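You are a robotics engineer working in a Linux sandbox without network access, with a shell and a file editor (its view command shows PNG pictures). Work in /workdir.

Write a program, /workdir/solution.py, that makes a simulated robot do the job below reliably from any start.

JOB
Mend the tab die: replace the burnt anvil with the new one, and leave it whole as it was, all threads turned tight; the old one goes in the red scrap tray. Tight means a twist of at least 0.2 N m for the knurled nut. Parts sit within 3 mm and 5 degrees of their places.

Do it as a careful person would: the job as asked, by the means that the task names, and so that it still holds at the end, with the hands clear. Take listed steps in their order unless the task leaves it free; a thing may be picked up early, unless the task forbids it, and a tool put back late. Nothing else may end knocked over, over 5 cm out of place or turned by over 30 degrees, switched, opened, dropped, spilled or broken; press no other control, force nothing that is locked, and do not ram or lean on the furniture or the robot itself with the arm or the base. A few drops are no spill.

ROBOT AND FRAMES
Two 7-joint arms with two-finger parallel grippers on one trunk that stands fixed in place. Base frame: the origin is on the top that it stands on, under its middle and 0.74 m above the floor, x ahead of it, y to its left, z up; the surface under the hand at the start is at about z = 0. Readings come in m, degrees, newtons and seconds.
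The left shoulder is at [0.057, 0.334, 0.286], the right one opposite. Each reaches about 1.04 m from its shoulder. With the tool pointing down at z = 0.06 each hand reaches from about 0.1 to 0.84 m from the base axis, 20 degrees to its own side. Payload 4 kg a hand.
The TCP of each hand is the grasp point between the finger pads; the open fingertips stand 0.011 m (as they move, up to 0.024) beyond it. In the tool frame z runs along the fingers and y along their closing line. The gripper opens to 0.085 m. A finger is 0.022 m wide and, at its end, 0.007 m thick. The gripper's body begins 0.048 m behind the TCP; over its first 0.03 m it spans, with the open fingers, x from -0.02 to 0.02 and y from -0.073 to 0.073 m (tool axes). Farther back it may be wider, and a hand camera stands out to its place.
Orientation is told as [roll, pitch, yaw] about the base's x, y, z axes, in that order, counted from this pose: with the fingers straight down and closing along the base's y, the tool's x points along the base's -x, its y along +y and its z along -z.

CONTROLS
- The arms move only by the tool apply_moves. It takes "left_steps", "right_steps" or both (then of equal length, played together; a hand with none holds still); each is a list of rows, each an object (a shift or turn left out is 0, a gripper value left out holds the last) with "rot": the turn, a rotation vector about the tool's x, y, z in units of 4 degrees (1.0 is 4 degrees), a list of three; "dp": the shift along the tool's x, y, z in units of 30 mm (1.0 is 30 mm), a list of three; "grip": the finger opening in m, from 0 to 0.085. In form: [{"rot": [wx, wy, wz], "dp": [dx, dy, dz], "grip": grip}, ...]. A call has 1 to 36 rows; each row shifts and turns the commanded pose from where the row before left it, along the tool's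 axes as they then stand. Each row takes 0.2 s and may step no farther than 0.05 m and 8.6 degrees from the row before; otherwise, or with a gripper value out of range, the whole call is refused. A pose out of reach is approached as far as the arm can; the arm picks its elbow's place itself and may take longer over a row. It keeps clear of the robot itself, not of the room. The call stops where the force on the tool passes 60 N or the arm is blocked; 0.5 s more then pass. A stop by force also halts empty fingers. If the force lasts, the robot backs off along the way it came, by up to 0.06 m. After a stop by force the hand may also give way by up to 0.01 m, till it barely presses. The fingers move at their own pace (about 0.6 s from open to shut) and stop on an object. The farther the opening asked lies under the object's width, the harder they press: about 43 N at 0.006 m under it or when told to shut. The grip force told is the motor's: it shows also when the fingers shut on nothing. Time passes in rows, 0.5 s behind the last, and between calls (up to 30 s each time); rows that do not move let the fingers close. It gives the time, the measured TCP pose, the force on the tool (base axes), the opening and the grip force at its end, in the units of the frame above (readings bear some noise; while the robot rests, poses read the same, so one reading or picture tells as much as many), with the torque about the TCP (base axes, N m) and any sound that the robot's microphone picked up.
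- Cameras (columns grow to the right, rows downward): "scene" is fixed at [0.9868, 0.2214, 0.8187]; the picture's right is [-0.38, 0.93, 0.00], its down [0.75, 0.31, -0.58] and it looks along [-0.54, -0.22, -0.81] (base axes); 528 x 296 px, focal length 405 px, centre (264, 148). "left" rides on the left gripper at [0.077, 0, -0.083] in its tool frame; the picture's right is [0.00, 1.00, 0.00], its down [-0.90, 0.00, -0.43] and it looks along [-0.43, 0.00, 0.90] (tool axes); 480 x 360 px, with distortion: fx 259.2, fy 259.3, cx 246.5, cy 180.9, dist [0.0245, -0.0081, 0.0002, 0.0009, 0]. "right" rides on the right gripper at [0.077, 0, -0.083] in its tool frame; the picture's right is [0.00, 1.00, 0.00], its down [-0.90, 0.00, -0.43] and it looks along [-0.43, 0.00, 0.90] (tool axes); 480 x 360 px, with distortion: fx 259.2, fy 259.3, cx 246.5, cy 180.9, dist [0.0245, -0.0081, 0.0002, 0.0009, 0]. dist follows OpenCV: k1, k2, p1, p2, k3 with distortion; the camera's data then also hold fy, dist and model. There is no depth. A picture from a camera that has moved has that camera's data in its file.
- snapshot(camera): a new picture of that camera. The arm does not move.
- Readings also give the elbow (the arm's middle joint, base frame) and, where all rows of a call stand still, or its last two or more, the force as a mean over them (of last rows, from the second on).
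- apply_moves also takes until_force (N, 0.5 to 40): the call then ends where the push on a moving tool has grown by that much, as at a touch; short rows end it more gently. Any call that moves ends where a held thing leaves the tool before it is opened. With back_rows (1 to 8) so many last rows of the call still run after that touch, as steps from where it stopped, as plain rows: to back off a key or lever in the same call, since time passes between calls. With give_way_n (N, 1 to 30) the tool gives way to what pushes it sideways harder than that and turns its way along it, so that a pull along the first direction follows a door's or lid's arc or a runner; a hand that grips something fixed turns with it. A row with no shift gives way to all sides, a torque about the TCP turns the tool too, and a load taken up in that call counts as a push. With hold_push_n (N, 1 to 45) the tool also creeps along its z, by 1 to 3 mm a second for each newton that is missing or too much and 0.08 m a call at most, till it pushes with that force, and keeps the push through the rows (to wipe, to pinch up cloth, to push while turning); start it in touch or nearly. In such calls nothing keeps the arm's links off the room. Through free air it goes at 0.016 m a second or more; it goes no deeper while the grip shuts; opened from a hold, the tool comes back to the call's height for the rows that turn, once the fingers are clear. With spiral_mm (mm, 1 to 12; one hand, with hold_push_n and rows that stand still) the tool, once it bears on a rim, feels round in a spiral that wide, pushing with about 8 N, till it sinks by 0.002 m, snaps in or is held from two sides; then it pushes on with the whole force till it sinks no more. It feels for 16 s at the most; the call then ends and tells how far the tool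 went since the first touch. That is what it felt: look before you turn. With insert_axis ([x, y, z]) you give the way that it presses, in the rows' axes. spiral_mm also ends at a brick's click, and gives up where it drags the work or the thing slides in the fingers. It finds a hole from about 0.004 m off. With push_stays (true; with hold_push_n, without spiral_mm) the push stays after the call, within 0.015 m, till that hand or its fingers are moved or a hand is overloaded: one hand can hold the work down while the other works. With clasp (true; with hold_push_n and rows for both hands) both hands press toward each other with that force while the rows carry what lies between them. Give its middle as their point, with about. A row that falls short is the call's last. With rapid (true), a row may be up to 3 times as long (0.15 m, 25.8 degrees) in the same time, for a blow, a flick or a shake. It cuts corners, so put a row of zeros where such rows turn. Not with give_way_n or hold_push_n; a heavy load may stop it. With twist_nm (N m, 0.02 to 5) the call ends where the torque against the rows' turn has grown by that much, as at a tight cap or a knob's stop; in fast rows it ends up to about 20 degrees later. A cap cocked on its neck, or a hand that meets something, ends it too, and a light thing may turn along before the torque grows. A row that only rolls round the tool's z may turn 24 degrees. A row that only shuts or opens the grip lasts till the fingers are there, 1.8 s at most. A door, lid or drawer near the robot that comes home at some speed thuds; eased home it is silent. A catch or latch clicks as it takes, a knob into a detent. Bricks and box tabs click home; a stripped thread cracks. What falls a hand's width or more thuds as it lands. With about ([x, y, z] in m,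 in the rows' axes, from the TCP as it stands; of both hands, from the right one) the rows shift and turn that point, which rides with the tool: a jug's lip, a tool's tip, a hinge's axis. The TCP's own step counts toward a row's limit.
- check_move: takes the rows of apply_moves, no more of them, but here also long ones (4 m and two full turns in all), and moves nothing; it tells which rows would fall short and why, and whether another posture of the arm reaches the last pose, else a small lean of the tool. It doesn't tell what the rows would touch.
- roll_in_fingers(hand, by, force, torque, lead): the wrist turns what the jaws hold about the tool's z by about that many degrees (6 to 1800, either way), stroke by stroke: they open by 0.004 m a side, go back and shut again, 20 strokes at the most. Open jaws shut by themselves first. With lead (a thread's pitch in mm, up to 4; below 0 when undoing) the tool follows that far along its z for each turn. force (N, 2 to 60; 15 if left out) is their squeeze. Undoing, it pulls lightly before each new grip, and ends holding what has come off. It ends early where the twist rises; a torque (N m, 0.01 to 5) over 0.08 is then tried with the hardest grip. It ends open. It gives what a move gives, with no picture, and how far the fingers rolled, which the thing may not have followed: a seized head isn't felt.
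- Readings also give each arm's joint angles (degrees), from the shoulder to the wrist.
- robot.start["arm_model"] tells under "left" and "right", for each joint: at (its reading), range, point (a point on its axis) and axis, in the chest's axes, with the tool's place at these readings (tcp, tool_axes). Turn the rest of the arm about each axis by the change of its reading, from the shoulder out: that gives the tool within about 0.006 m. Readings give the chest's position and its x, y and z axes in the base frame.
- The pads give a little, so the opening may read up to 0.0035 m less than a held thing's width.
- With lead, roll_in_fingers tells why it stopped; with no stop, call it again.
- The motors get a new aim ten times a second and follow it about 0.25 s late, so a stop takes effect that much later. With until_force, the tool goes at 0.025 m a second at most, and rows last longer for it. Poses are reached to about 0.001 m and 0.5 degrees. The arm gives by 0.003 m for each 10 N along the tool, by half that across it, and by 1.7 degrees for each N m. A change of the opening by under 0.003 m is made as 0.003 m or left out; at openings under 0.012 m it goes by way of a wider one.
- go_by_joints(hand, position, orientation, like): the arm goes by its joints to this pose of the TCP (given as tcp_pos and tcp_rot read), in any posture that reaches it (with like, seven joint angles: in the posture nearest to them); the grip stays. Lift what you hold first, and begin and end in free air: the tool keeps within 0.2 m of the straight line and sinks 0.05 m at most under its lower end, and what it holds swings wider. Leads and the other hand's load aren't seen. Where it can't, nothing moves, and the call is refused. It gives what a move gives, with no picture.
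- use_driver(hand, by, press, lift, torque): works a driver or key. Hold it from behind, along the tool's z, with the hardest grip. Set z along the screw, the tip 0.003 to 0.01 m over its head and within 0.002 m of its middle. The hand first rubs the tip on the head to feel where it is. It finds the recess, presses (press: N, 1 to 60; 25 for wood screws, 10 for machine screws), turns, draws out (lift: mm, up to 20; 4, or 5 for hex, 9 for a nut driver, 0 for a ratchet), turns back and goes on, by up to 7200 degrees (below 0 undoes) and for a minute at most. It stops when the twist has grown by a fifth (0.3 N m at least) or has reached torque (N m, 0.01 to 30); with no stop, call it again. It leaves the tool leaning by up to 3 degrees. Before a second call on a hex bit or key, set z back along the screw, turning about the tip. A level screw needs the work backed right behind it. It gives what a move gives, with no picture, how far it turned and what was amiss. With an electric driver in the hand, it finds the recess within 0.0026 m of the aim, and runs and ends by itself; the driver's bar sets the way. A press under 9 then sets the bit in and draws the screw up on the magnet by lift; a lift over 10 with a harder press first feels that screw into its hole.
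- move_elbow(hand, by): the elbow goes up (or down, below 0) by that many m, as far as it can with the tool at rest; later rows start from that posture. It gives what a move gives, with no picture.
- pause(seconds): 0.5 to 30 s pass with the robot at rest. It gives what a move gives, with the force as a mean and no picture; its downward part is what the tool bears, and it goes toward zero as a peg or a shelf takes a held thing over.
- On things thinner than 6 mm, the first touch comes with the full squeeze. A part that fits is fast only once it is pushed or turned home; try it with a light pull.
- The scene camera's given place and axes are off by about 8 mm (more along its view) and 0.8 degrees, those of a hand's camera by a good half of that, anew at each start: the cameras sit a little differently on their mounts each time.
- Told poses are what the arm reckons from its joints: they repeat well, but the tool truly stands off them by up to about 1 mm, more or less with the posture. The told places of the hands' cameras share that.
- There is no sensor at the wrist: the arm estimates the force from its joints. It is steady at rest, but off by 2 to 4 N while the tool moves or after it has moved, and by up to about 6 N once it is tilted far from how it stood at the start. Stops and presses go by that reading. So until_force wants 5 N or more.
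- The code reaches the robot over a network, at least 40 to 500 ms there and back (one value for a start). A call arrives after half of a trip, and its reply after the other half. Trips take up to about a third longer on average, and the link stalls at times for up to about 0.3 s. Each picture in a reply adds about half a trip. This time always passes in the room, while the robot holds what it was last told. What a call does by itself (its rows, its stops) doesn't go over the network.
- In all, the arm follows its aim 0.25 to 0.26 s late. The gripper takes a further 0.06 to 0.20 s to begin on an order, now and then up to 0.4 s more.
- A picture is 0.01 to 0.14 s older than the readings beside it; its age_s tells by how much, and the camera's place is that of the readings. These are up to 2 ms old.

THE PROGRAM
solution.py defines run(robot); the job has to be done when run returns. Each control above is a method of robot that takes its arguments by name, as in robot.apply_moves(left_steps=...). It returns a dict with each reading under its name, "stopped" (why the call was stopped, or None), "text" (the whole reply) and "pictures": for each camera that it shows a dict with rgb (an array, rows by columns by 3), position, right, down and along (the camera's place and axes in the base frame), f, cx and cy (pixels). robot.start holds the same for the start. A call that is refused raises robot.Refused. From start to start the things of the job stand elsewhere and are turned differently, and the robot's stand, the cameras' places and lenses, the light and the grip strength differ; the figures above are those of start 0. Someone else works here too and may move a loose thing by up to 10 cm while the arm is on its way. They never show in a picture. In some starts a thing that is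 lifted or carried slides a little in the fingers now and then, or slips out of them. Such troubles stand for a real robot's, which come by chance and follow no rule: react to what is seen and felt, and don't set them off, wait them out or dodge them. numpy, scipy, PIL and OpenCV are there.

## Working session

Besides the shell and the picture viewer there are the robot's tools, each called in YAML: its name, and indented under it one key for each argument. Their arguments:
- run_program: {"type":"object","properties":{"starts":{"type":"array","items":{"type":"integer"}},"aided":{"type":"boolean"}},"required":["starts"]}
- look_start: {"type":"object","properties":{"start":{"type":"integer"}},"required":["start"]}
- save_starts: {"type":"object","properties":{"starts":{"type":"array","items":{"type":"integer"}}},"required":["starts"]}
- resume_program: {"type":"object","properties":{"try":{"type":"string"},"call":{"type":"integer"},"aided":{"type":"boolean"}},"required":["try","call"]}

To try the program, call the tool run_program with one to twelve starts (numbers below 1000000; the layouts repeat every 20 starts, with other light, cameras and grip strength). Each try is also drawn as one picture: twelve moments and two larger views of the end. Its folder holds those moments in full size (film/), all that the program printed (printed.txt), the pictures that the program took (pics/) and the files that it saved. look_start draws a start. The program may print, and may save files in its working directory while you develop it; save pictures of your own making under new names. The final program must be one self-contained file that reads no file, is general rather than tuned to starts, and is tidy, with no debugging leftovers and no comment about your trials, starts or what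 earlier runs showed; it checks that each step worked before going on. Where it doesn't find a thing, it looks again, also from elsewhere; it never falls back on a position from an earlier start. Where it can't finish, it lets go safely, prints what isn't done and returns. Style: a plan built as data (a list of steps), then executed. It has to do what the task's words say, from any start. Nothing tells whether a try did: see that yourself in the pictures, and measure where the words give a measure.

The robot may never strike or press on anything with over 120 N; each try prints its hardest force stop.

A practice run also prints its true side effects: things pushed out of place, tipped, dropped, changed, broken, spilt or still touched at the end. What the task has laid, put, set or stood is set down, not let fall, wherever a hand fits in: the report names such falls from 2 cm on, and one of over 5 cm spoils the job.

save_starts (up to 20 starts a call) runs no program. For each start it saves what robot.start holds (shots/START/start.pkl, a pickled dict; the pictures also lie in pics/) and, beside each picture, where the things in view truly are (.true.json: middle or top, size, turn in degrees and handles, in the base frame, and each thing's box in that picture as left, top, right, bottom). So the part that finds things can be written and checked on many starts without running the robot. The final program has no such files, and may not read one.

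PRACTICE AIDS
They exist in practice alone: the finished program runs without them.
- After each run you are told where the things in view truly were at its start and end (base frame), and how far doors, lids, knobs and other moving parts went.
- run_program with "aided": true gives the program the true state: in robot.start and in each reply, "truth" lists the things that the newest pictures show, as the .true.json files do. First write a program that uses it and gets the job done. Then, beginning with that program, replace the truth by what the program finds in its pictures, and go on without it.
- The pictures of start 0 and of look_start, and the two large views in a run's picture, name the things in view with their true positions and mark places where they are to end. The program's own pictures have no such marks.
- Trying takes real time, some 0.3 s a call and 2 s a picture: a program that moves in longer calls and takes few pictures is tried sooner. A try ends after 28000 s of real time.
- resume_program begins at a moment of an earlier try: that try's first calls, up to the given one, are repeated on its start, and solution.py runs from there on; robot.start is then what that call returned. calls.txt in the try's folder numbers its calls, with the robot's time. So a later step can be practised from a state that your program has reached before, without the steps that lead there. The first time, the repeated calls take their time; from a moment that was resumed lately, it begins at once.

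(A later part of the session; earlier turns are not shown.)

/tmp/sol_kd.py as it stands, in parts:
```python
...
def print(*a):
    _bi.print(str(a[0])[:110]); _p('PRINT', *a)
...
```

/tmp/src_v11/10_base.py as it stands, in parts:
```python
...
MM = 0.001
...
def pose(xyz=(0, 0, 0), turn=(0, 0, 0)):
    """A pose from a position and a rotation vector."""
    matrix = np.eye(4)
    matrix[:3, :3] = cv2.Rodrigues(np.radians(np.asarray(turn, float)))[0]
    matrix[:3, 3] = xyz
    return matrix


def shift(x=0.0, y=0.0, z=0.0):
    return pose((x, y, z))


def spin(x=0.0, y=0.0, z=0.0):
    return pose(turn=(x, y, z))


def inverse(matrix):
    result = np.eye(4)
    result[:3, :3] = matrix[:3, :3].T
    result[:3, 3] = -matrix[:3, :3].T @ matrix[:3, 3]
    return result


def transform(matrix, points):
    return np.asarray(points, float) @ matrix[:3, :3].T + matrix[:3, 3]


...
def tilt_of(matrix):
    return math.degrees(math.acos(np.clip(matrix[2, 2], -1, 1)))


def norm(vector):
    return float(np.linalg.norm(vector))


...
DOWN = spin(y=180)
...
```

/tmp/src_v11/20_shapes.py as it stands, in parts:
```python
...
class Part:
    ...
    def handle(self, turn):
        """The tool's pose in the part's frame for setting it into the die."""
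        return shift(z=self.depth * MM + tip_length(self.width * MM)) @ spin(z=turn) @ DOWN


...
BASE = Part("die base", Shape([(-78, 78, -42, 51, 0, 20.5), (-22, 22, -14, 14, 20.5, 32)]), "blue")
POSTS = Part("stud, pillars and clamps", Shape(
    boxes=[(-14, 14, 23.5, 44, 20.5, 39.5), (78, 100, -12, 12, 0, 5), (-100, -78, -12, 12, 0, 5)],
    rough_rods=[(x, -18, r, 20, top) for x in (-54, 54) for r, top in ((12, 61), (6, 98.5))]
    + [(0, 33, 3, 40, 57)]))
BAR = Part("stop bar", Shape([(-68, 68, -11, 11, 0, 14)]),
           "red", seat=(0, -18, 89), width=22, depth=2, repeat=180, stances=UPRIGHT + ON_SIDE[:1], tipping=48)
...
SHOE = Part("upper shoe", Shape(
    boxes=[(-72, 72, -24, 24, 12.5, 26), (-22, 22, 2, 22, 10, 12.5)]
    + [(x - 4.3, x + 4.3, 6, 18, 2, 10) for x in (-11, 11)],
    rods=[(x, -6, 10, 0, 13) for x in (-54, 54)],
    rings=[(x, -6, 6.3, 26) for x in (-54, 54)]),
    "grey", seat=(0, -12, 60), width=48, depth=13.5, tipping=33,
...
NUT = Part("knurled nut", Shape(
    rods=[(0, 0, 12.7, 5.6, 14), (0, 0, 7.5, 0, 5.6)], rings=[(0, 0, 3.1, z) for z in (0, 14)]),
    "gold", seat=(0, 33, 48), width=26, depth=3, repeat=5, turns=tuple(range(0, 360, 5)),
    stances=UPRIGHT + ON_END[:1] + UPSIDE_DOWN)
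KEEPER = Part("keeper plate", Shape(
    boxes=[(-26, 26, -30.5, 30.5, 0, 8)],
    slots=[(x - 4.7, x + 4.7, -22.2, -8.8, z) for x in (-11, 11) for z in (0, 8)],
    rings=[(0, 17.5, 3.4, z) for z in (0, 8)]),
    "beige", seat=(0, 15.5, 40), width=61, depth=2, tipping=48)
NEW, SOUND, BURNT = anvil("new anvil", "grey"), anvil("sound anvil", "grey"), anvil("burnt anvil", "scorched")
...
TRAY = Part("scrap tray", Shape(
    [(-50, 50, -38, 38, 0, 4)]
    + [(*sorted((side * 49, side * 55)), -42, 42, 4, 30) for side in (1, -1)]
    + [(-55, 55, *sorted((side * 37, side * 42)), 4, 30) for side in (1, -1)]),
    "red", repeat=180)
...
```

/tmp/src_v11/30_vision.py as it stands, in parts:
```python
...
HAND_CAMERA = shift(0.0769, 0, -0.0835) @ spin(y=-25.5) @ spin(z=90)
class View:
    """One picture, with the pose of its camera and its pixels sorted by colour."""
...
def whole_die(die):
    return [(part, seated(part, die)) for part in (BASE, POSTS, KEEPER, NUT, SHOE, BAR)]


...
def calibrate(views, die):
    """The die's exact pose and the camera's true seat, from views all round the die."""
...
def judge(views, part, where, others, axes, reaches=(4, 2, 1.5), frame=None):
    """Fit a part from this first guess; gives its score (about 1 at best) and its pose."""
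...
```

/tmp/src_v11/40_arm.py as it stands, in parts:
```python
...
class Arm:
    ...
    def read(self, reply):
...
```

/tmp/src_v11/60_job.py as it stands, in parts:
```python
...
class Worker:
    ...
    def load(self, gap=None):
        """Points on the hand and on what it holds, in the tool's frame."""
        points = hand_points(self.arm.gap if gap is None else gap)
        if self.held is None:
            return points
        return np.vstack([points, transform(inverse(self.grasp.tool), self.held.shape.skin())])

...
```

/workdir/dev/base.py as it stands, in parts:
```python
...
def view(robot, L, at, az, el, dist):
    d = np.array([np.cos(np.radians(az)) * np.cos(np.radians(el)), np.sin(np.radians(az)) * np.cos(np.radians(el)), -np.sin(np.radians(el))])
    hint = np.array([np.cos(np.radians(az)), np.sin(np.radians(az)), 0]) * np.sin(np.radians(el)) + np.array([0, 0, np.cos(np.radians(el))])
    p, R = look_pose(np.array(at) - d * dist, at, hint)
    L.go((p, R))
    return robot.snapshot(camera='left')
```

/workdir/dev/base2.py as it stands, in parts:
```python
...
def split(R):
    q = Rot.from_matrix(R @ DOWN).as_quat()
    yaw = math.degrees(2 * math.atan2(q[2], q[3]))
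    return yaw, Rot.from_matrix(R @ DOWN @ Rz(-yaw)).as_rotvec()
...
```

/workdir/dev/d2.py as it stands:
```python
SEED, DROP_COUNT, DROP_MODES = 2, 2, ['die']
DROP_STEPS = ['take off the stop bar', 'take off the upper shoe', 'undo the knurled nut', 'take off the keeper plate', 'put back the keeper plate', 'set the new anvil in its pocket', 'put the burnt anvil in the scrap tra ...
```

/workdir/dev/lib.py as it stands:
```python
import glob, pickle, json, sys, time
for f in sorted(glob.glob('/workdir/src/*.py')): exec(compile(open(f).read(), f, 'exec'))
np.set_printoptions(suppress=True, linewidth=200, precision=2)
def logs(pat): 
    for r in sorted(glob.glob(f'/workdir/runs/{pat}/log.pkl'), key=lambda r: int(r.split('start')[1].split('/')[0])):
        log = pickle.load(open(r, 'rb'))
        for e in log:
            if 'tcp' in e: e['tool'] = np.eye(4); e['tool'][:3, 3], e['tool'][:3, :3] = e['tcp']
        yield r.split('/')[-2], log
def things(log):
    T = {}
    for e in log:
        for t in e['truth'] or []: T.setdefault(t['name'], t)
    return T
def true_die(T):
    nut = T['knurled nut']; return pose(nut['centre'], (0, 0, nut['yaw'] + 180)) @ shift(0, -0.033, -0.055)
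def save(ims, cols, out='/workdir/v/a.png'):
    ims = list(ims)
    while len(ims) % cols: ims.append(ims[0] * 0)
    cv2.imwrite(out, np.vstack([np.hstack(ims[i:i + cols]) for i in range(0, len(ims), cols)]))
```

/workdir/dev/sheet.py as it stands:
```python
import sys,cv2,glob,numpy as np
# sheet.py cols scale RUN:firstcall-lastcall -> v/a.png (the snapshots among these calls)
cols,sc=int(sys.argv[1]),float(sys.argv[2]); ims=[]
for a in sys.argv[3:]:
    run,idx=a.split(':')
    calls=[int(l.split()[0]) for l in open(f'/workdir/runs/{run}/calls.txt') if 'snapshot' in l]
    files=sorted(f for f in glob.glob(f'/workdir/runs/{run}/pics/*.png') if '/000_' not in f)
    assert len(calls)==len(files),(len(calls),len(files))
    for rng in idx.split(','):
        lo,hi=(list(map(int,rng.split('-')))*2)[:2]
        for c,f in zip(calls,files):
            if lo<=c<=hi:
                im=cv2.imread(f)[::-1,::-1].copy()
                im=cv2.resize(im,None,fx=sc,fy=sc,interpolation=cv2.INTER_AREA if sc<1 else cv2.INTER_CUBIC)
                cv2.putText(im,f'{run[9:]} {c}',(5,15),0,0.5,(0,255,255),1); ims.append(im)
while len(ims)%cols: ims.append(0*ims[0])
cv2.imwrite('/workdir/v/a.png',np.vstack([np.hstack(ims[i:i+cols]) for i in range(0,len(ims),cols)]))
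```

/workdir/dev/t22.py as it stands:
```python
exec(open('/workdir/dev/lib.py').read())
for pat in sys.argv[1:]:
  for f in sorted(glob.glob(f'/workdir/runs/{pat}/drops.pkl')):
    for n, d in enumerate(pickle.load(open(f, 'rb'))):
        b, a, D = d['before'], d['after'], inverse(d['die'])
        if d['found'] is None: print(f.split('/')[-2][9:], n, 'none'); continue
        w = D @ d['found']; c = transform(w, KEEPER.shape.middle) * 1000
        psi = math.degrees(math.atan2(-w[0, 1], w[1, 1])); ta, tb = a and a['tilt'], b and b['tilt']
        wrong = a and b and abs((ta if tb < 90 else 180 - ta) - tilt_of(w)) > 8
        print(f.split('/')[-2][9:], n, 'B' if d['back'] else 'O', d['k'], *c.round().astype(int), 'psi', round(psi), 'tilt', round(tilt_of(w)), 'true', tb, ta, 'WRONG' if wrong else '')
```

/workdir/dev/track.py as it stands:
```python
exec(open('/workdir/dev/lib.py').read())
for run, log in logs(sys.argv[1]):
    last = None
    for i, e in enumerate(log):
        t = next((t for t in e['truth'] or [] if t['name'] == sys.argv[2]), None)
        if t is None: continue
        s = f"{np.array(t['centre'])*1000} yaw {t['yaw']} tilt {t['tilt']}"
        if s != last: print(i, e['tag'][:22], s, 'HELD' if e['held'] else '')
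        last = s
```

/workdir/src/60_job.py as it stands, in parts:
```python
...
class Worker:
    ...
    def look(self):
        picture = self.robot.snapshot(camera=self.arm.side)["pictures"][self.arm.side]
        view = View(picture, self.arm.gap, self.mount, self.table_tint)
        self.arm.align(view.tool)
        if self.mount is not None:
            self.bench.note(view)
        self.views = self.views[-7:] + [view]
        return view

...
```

View /workdir/v/b.png

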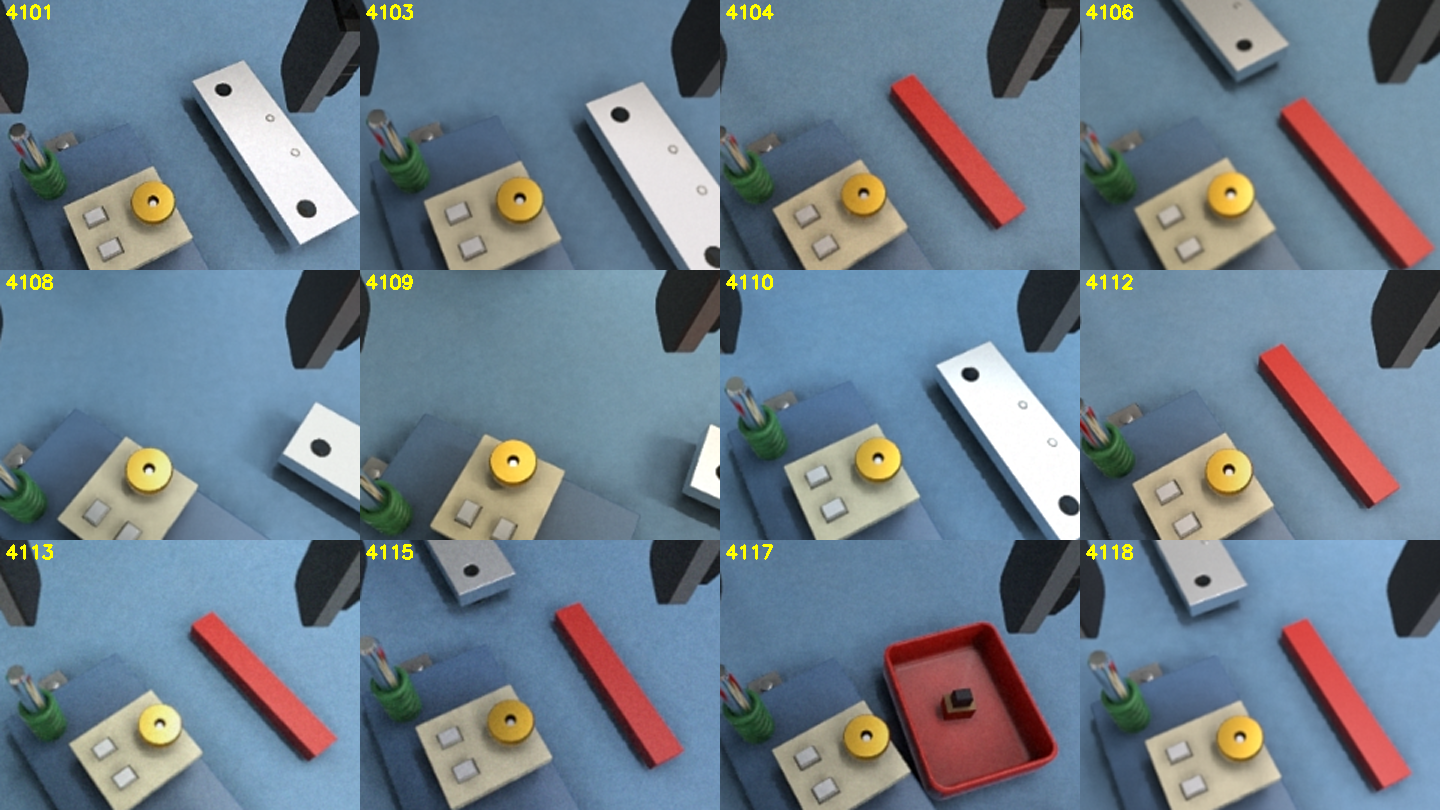

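View /workdir/v/a.png

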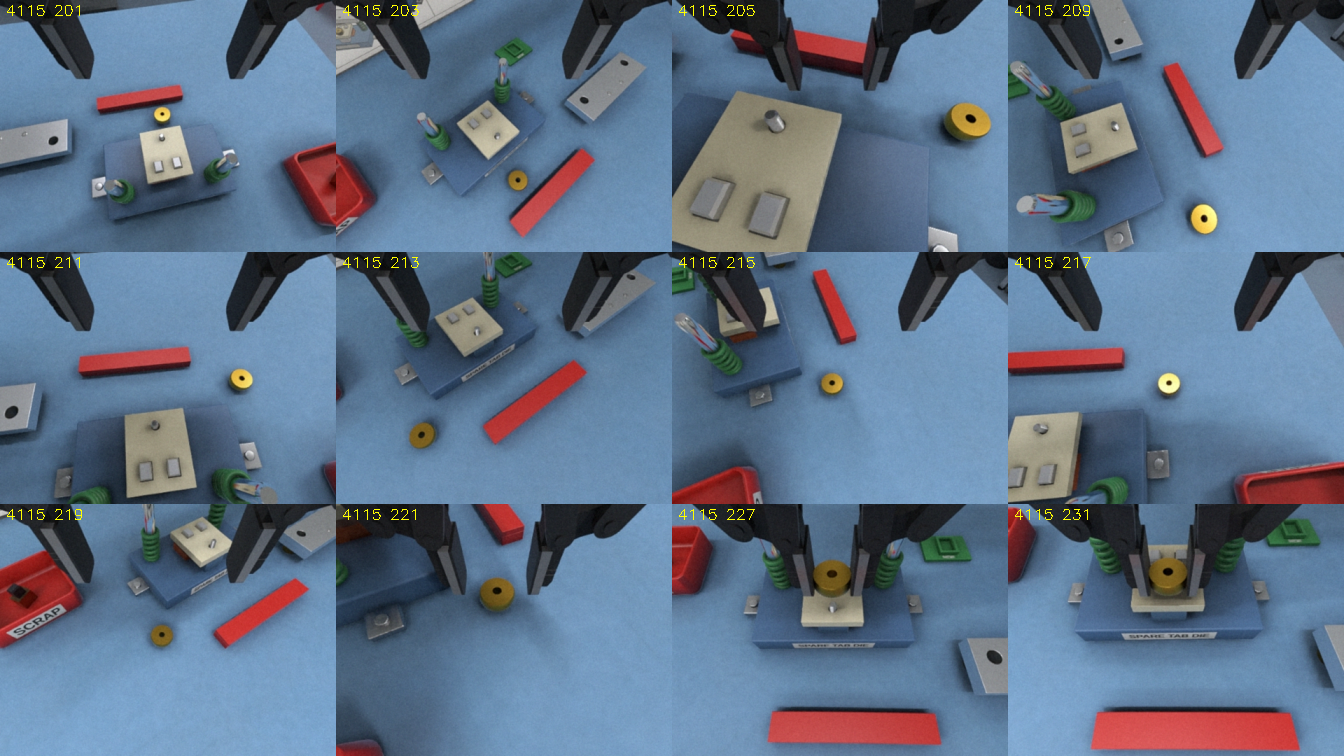

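```bash
cd /workdir && python - <<'EOF'
import glob
for run in sorted(glob.glob('/workdir/runs/055_start*')):
    L=[l.split() for l in open(run+'/calls.txt')]; out=[]; prev=0
    for i,l in enumerate(L):
        if l[-1]=='roll_in_fingers':
            if i-prev>2 and out: out.append('|')
            out.append(round(float(l[1])-float(L[i-1][1]))); prev=i
    print(run[-4:], *out)
EOF
awk '$1>=180 && $1<=200' runs/055_start4115/calls.txt | awk '{printf "%s:%s:%s ", $1,$2, substr($4,1,4)}'; python dev/sheet.py 3 0.9 055_start4115:180-199
```

```text
4101 13 13 13 13 13 13 13 13 13 11 | 10 11 11 10 10 11 10 11 10 16
4103 13 12 13 13 13 13 13 13 13 11 | 10 10 10 10 10 10 10 10 10 16
4104 13 13 13 13 13 13 13 13 13 11 | 10 10 10 11 10 10 10 10 10 16
4106 13 14 13 14 13 13 13 13 13 11 | 10 11 11 11 11 11 11 10 11 16
4108 13 13 13 13 13 13 13 13 13 11 | 10 10 10 10 10 10 10 11 10 16
4109 13 13 13 13 13 13 13 13 13 11 | 10 10 10 10 10 10 10 10 10 24
4110 13 13 13 13 13 13 13 13 13 11 | 10 10 10 10 10 11 10 10 10 17
4112 13 13 13 13 12 13 13 13 13 11 | 10 10 10 10 10 10 10 10 10 16
4113 13 13 13 13 13 13 13 13 13 11 | 10 11 11 11 11 11 11 10 10 56 12
4115 13 13 13 13 13 13 13 13 13 11 | 10 41 | 10 11 10 10 10 10 10 10 10 16
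4117 13 13 13 13 13 13 13 13 13 11 | 10 10 11 10 10 10 10 11 10 25
4118 13 13 13 13 13 13 13 12 13 11 | 10 10 10 10 10 10 10 10 10 16
180:489.4:appl 181:489.5:snap 182:490.9:appl 183:493.7:appl 184:494.9:appl 185:496.5:appl 186:504.6:appl 187:504.7:snap 188:506.1:appl 189:509.1:appl 190:524.0:appl 191:524.1:snap 192:525.5:appl 193:535.6:roll 194:542.5:appl 195:583.5:roll 196:584.6:appl 197:586.4:appl 198:589.5:appl 199:589.6:snap 200:592.8:appl 
```

View /workdir/v/a.png

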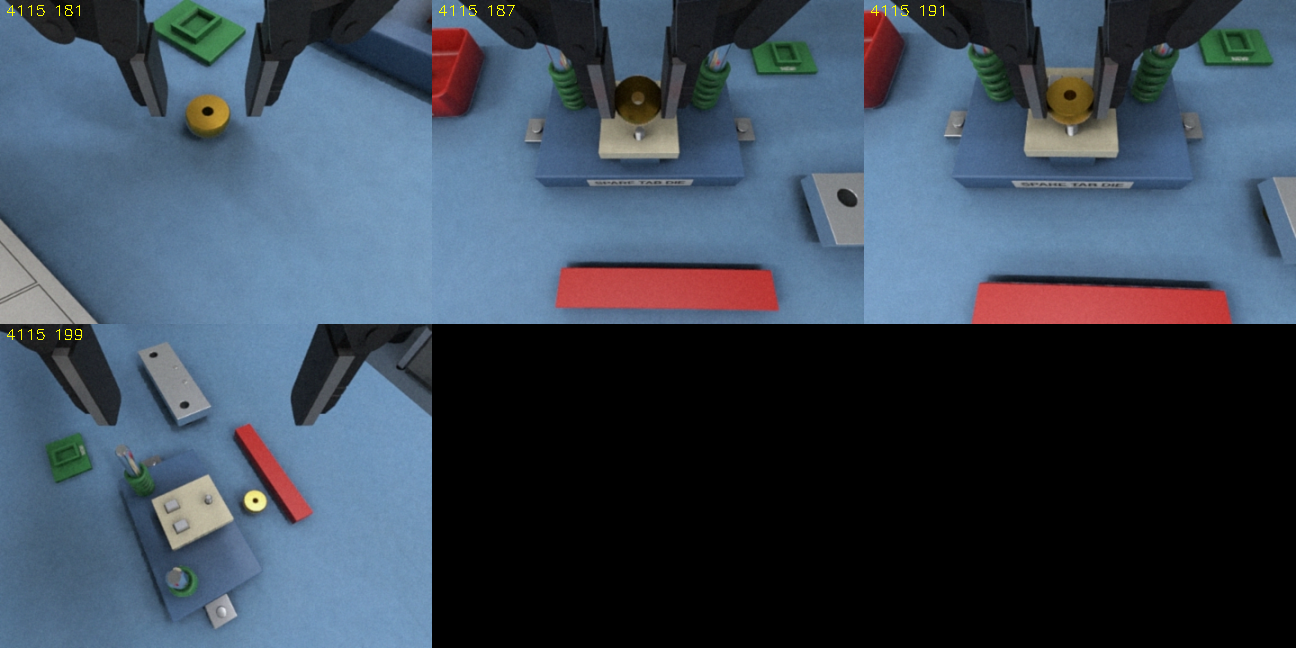

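```bash
cd /workdir && cat > dev/t27.py <<'EOF'
import os; os.environ['OMP_NUM_THREADS']=os.environ['OPENBLAS_NUM_THREADS']='1'
exec(open('/workdir/dev/lib.py').read()); cv2.setNumThreads(1)
P = {p.name: p for p in (BASE, POSTS, BAR, SHOE, NUT, KEEPER, NEW, BURNT, SOUND, TRAY)}
N = {'upper shoe': 'upper die shoe', 'sound anvil': 'anvil'}
out = []; tot = collections.Counter()
for f in sorted(glob.glob('/workdir/runs/0*_start*/log.pkl')):
    r = f.split('/')[-2]
    if int(r[:3]) < 25: continue
    try: log = pickle.load(open(f, 'rb'))
    except Exception: continue
    for i, e in enumerate(log):
        if not e.get('held') or not e.get('truth'): continue
        t = next((t for t in e['truth'] if t['name'] == N.get(e['held'][0], e['held'][0])), None)
        if t is None: continue
        p = e['pic']; axes = np.stack([p[k] for k in ('right', 'down', 'along')], 1); c = np.eye(4); c[:3, :3] = axes; c[:3, 3] = p['position']
        w = c @ inverse(HAND_CAMERA) @ inverse(e['held'][1]); tot[e['held'][0]] += 1
        if abs(tilt_of(w) - t['tilt']) > 4 and tilt_of(w) < 3: print(r, i, e['held'][0], e['tag'], 'true tilt', t['tilt'])
print(tot)
EOF
python dev/t27.py | cut -c1-140 | tail -40
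```

```text
035_start2011 48 keeper plate put back the keeper plate true tilt 179
035_start2011 51 keeper plate put back the keeper plate true tilt 180
042_start2202 65 keeper plate grab true tilt 179
042_start2202 68 keeper plate grab true tilt 180
042_start2202 93 keeper plate grab true tilt 180
042_start2203 75 keeper plate grab true tilt 180
042_start2203 78 keeper plate grab true tilt 180
042_start2203 102 keeper plate grab true tilt 179
042_start2203 105 keeper plate grab true tilt 180
042_start2203 116 keeper plate grab true tilt 180
042_start2203 127 keeper plate grab true tilt 180
042_start2203 130 keeper plate grab true tilt 180
042_start2203 139 keeper plate grab true tilt 179
042_start2203 142 keeper plate grab true tilt 180
042_start2204 46 keeper plate grab true tilt 180
042_start2204 104 keeper plate grab true tilt 179
042_start2204 107 keeper plate grab true tilt 180
042_start2207 51 keeper plate grab true tilt 180
042_start2207 54 keeper plate grab true tilt 180
042_start2207 69 keeper plate grab true tilt 179
042_start2207 72 keeper plate grab true tilt 180
042_start2207 86 keeper plate grab true tilt 180
042_start2207 114 keeper plate grab true tilt 180
042_start2207 123 keeper plate grab true tilt 180
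042_start2207 126 keeper plate grab true tilt 180
042_start2207 137 keeper plate grab true tilt 180
042_start2207 143 keeper plate grab true tilt 180
047_start2403 96 keeper plate grab true tilt 17
047_start2511 31 keeper plate grab true tilt 180
047_start2511 40 keeper plate grab true tilt 180
047_start2511 47 keeper plate grab true tilt 180
047_start2511 62 keeper plate grab true tilt 179
047_start2511 71 keeper plate grab true tilt 177
047_start2511 74 keeper plate grab true tilt 180
047_start2511 90 keeper plate grab true tilt 180
047_start2511 96 keeper plate grab true tilt 179
047_start2511 99 keeper plate grab true tilt 180
054_start2627 50 new anvil rolled true tilt 12
054_start2627 68 new anvil rolled true tilt 6
Counter({'keeper plate': 393, 'knurled nut': 78, 'upper shoe': 60, 'stop bar': 46, 'burnt anvil': 31, 'new anvil': 29})
```

```bash
cd /workdir && python dev/track.py 047_start2511 'keeper plate' | cut -c1-120 | head -8; grep -n "PRINT\|STEP" runs/047_start2511/out.txt | head -14; python dev/t22.py '047_start2511'; python dev/t27.py | grep -v "tilt 1[78][0-9]" | cut -c1-140
```

```text
0 find the die [600.  91.  44.] yaw -180.0 tilt 0 
21 undo the knurled nut [600.  90.  44.] yaw -180.0 tilt 0 HELD
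25 grab [600.  90.  64.] yaw -180.0 tilt 0 HELD
31 grab [599.  90.  64.] yaw 0.0 tilt 180 HELD
32 seek [607.  -6.   4.] yaw -3.0 tilt 180 
40 grab [464. 255.  29.] yaw -135.0 tilt 180 HELD
43 grab [466. 255.   4.] yaw -135.0 tilt 180 
47 grab [600. -15.  38.] yaw 0.0 tilt 180 HELD
1:STEP find the die cpu 1
20:STEP find the new anvil cpu 3
31:STEP find the scrap tray cpu 8
43:STEP take off the stop bar cpu 9
66:STEP take off the upper shoe cpu 10
89:STEP undo the knurled nut cpu 12
131:STEP drops cpu 13
132:STEP grab cpu 13
150:STEP seek cpu 15
163:STEP grab cpu 18
182:STEP seek cpu 20
202:STEP grab cpu 45
235:PRINT grab: the keeper plate slipped out of the fingers
263:STEP seek cpu 57
2511 0 O 4 -25 100 4 psi -115 tilt 0 true 0 None 
2511 1 O 4 7 -81 4 psi -3 tilt 0 true 180 180 
2511 2 B 6 18 -90 12 psi -139 tilt 168 true 180 12 
2511 3 O 5 18 121 4 psi 152 tilt 180 true 180 0 
2511 4 O 4 -24 0 45 psi 0 tilt 53 true 180 127 
2511 5 B 5 -25 123 13 psi -153 tilt 164 true 180 16 
2511 6 O 4 27 136 4 psi 175 tilt 180 true 0 180 
2511 7 O 5 19 118 4 psi 151 tilt 180 true 0 180 
2511 8 B 6 0 99 4 psi -180 tilt 180 true 1 180 
2511 9 O 4 54 -70 16 psi -110 tilt 20 true 0 20 
047_start2403 96 keeper plate grab true tilt 17
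054_start2627 50 new anvil rolled true tilt 12
054_start2627 68 new anvil rolled true tilt 6
Counter({'keeper plate': 393, 'knurled nut': 78, 'upper shoe': 60, 'stop bar': 46, 'burnt anvil': 31, 'new anvil': 29})
```

```bash
cd /workdir && cat > dev/t28.py <<'EOF'
import os; os.environ['OMP_NUM_THREADS']=os.environ['OPENBLAS_NUM_THREADS']='1'
exec(open('/workdir/dev/lib.py').read()); cv2.setNumThreads(1)
P = {p.name: p for p in (BASE, POSTS, BAR, SHOE, NUT, KEEPER, NEW, BURNT, SOUND, TRAY)}
def measure(view, part, grasp, others):
    base = view.tool @ inverse(grasp); mid = transform(base, part.shape.middle); res = []
    for pivot in (0, 20, -20):
        frame = view.tool.copy(); frame[:3, 3] = mid; found = []
        for slide in np.arange(-3, 13, 3) * MM:
            start = frame @ shift(z=slide) @ spin(y=pivot) @ inverse(frame) @ base
            s, w = judge([view], part, start, others, 'z' if pivot == 0 else 'xzY', (3, 1.5), view.tool)
            found.append((s - 6 * norm(transform(w, part.shape.middle) - mid), w))
        s, w = max(found, key=lambda x: x[0]); res += [s, tilt_of(w)]
    return res
def pic(f):
    d = json.load(open(f.replace('.png', '.json'))); d = d.get('camera', d) if isinstance(d.get('camera'), dict) else d
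    d = {k: (np.array(v) if isinstance(v, list) else v) for k, v in d.items()}; d['rgb'] = cv2.imread(f)[..., ::-1]; return d
run = '/workdir/runs/055_start4115'
snaps = [int(l.split()[0]) for l in open(run + '/calls.txt') if 'snapshot' in l]; files = dict(zip(snaps, sorted(f for f in glob.glob(run + '/pics/*.png') if '/000_' not in f)))
views = [View(pic(files[c]), 0.085) for c in snaps[1:7]]
die, mount, sup = calibrate(views, pose((0.6, 0.025, 0))); print(sup)
others = [t for t in whole_die(die) if t[0] in (BASE, POSTS, KEEPER)]
for c in (187, 191, 227, 231): print(c, np.round(measure(View(pic(files[c]), 0.0255, mount, views[0].table_tint), NUT, NUT.handle(0), others), 2))
R = []
for f in sorted(glob.glob('/workdir/runs/0*_start*/log.pkl')):
    r = f.split('/')[-2]
    if int(r[:3]) < 25: continue
    try: log = pickle.load(open(f, 'rb'))
    except Exception: continue
    for i, e in enumerate(log):
        if e.get('held') and e['held'][0] == NUT.name and (e['tag'] or '').startswith('turn the kn'):
            v = View(e['pic'], e['gap'], e['mount'], e['tint'])
            if tilt_of(v.tool @ inverse(e['held'][1])) < 2 and tilt_of(v.tool @ DOWN) < 2: R.append(measure(v, NUT, e['held'][1], [(P[n], w) for n, w in e['places'].items()]))
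R = np.array(R); print(len(R)); print('score', np.percentile(R[:, 0], [0, 2, 10, 50, 100]))
for k in (2, 4): print('tilted best', np.percentile(R[:, k + 1], [0, 50, 90, 100]), 'gain where tilt>8', np.sort((R[:, k] - R[:, 0])[R[:, k + 1] > 8])[-6:])
EOF
timeout 560 python dev/t28.py
```

```text
0.7213674040189809
187 [ 0.68  0.1   0.64 16.74  0.79 24.55]
191 [ 0.79  0.58  0.68  7.23  0.72 24.73]
227 [ 0.73  0.18  0.7  10.12  0.7   2.19]
231 [ 0.76  0.82  0.75  6.53  0.72 20.24]
90
score [0.65 0.66 0.68 0.72 0.81]
tilted best [ 0.53  4.66  7.11 13.91] gain where tilt>8 [-0.05 -0.05 -0.04 -0.02 -0.02  0.  ]
tilted best [ 0.25 19.92 23.5  32.91] gain where tilt>8 [0.08 0.08 0.08 0.09 0.1  0.1 ]
```

```bash
cd /workdir && cmp solution.py /tmp/solution_v11.py && cmp solution.py runs/055_start4118/solution.py && echo "solution.py is the file of the last 12 tries" && grep -n "^import\|^from" solution.py
```

```text
solution.py is the file of the last 12 tries
7:import collections
8:import contextlib
9:import dataclasses
10:import functools
11:import itertools
12:import math
14:import cv2
15:import numpy as np
16:from scipy.optimize import least_squares
17:from scipy.spatial.transform import Rotation
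```

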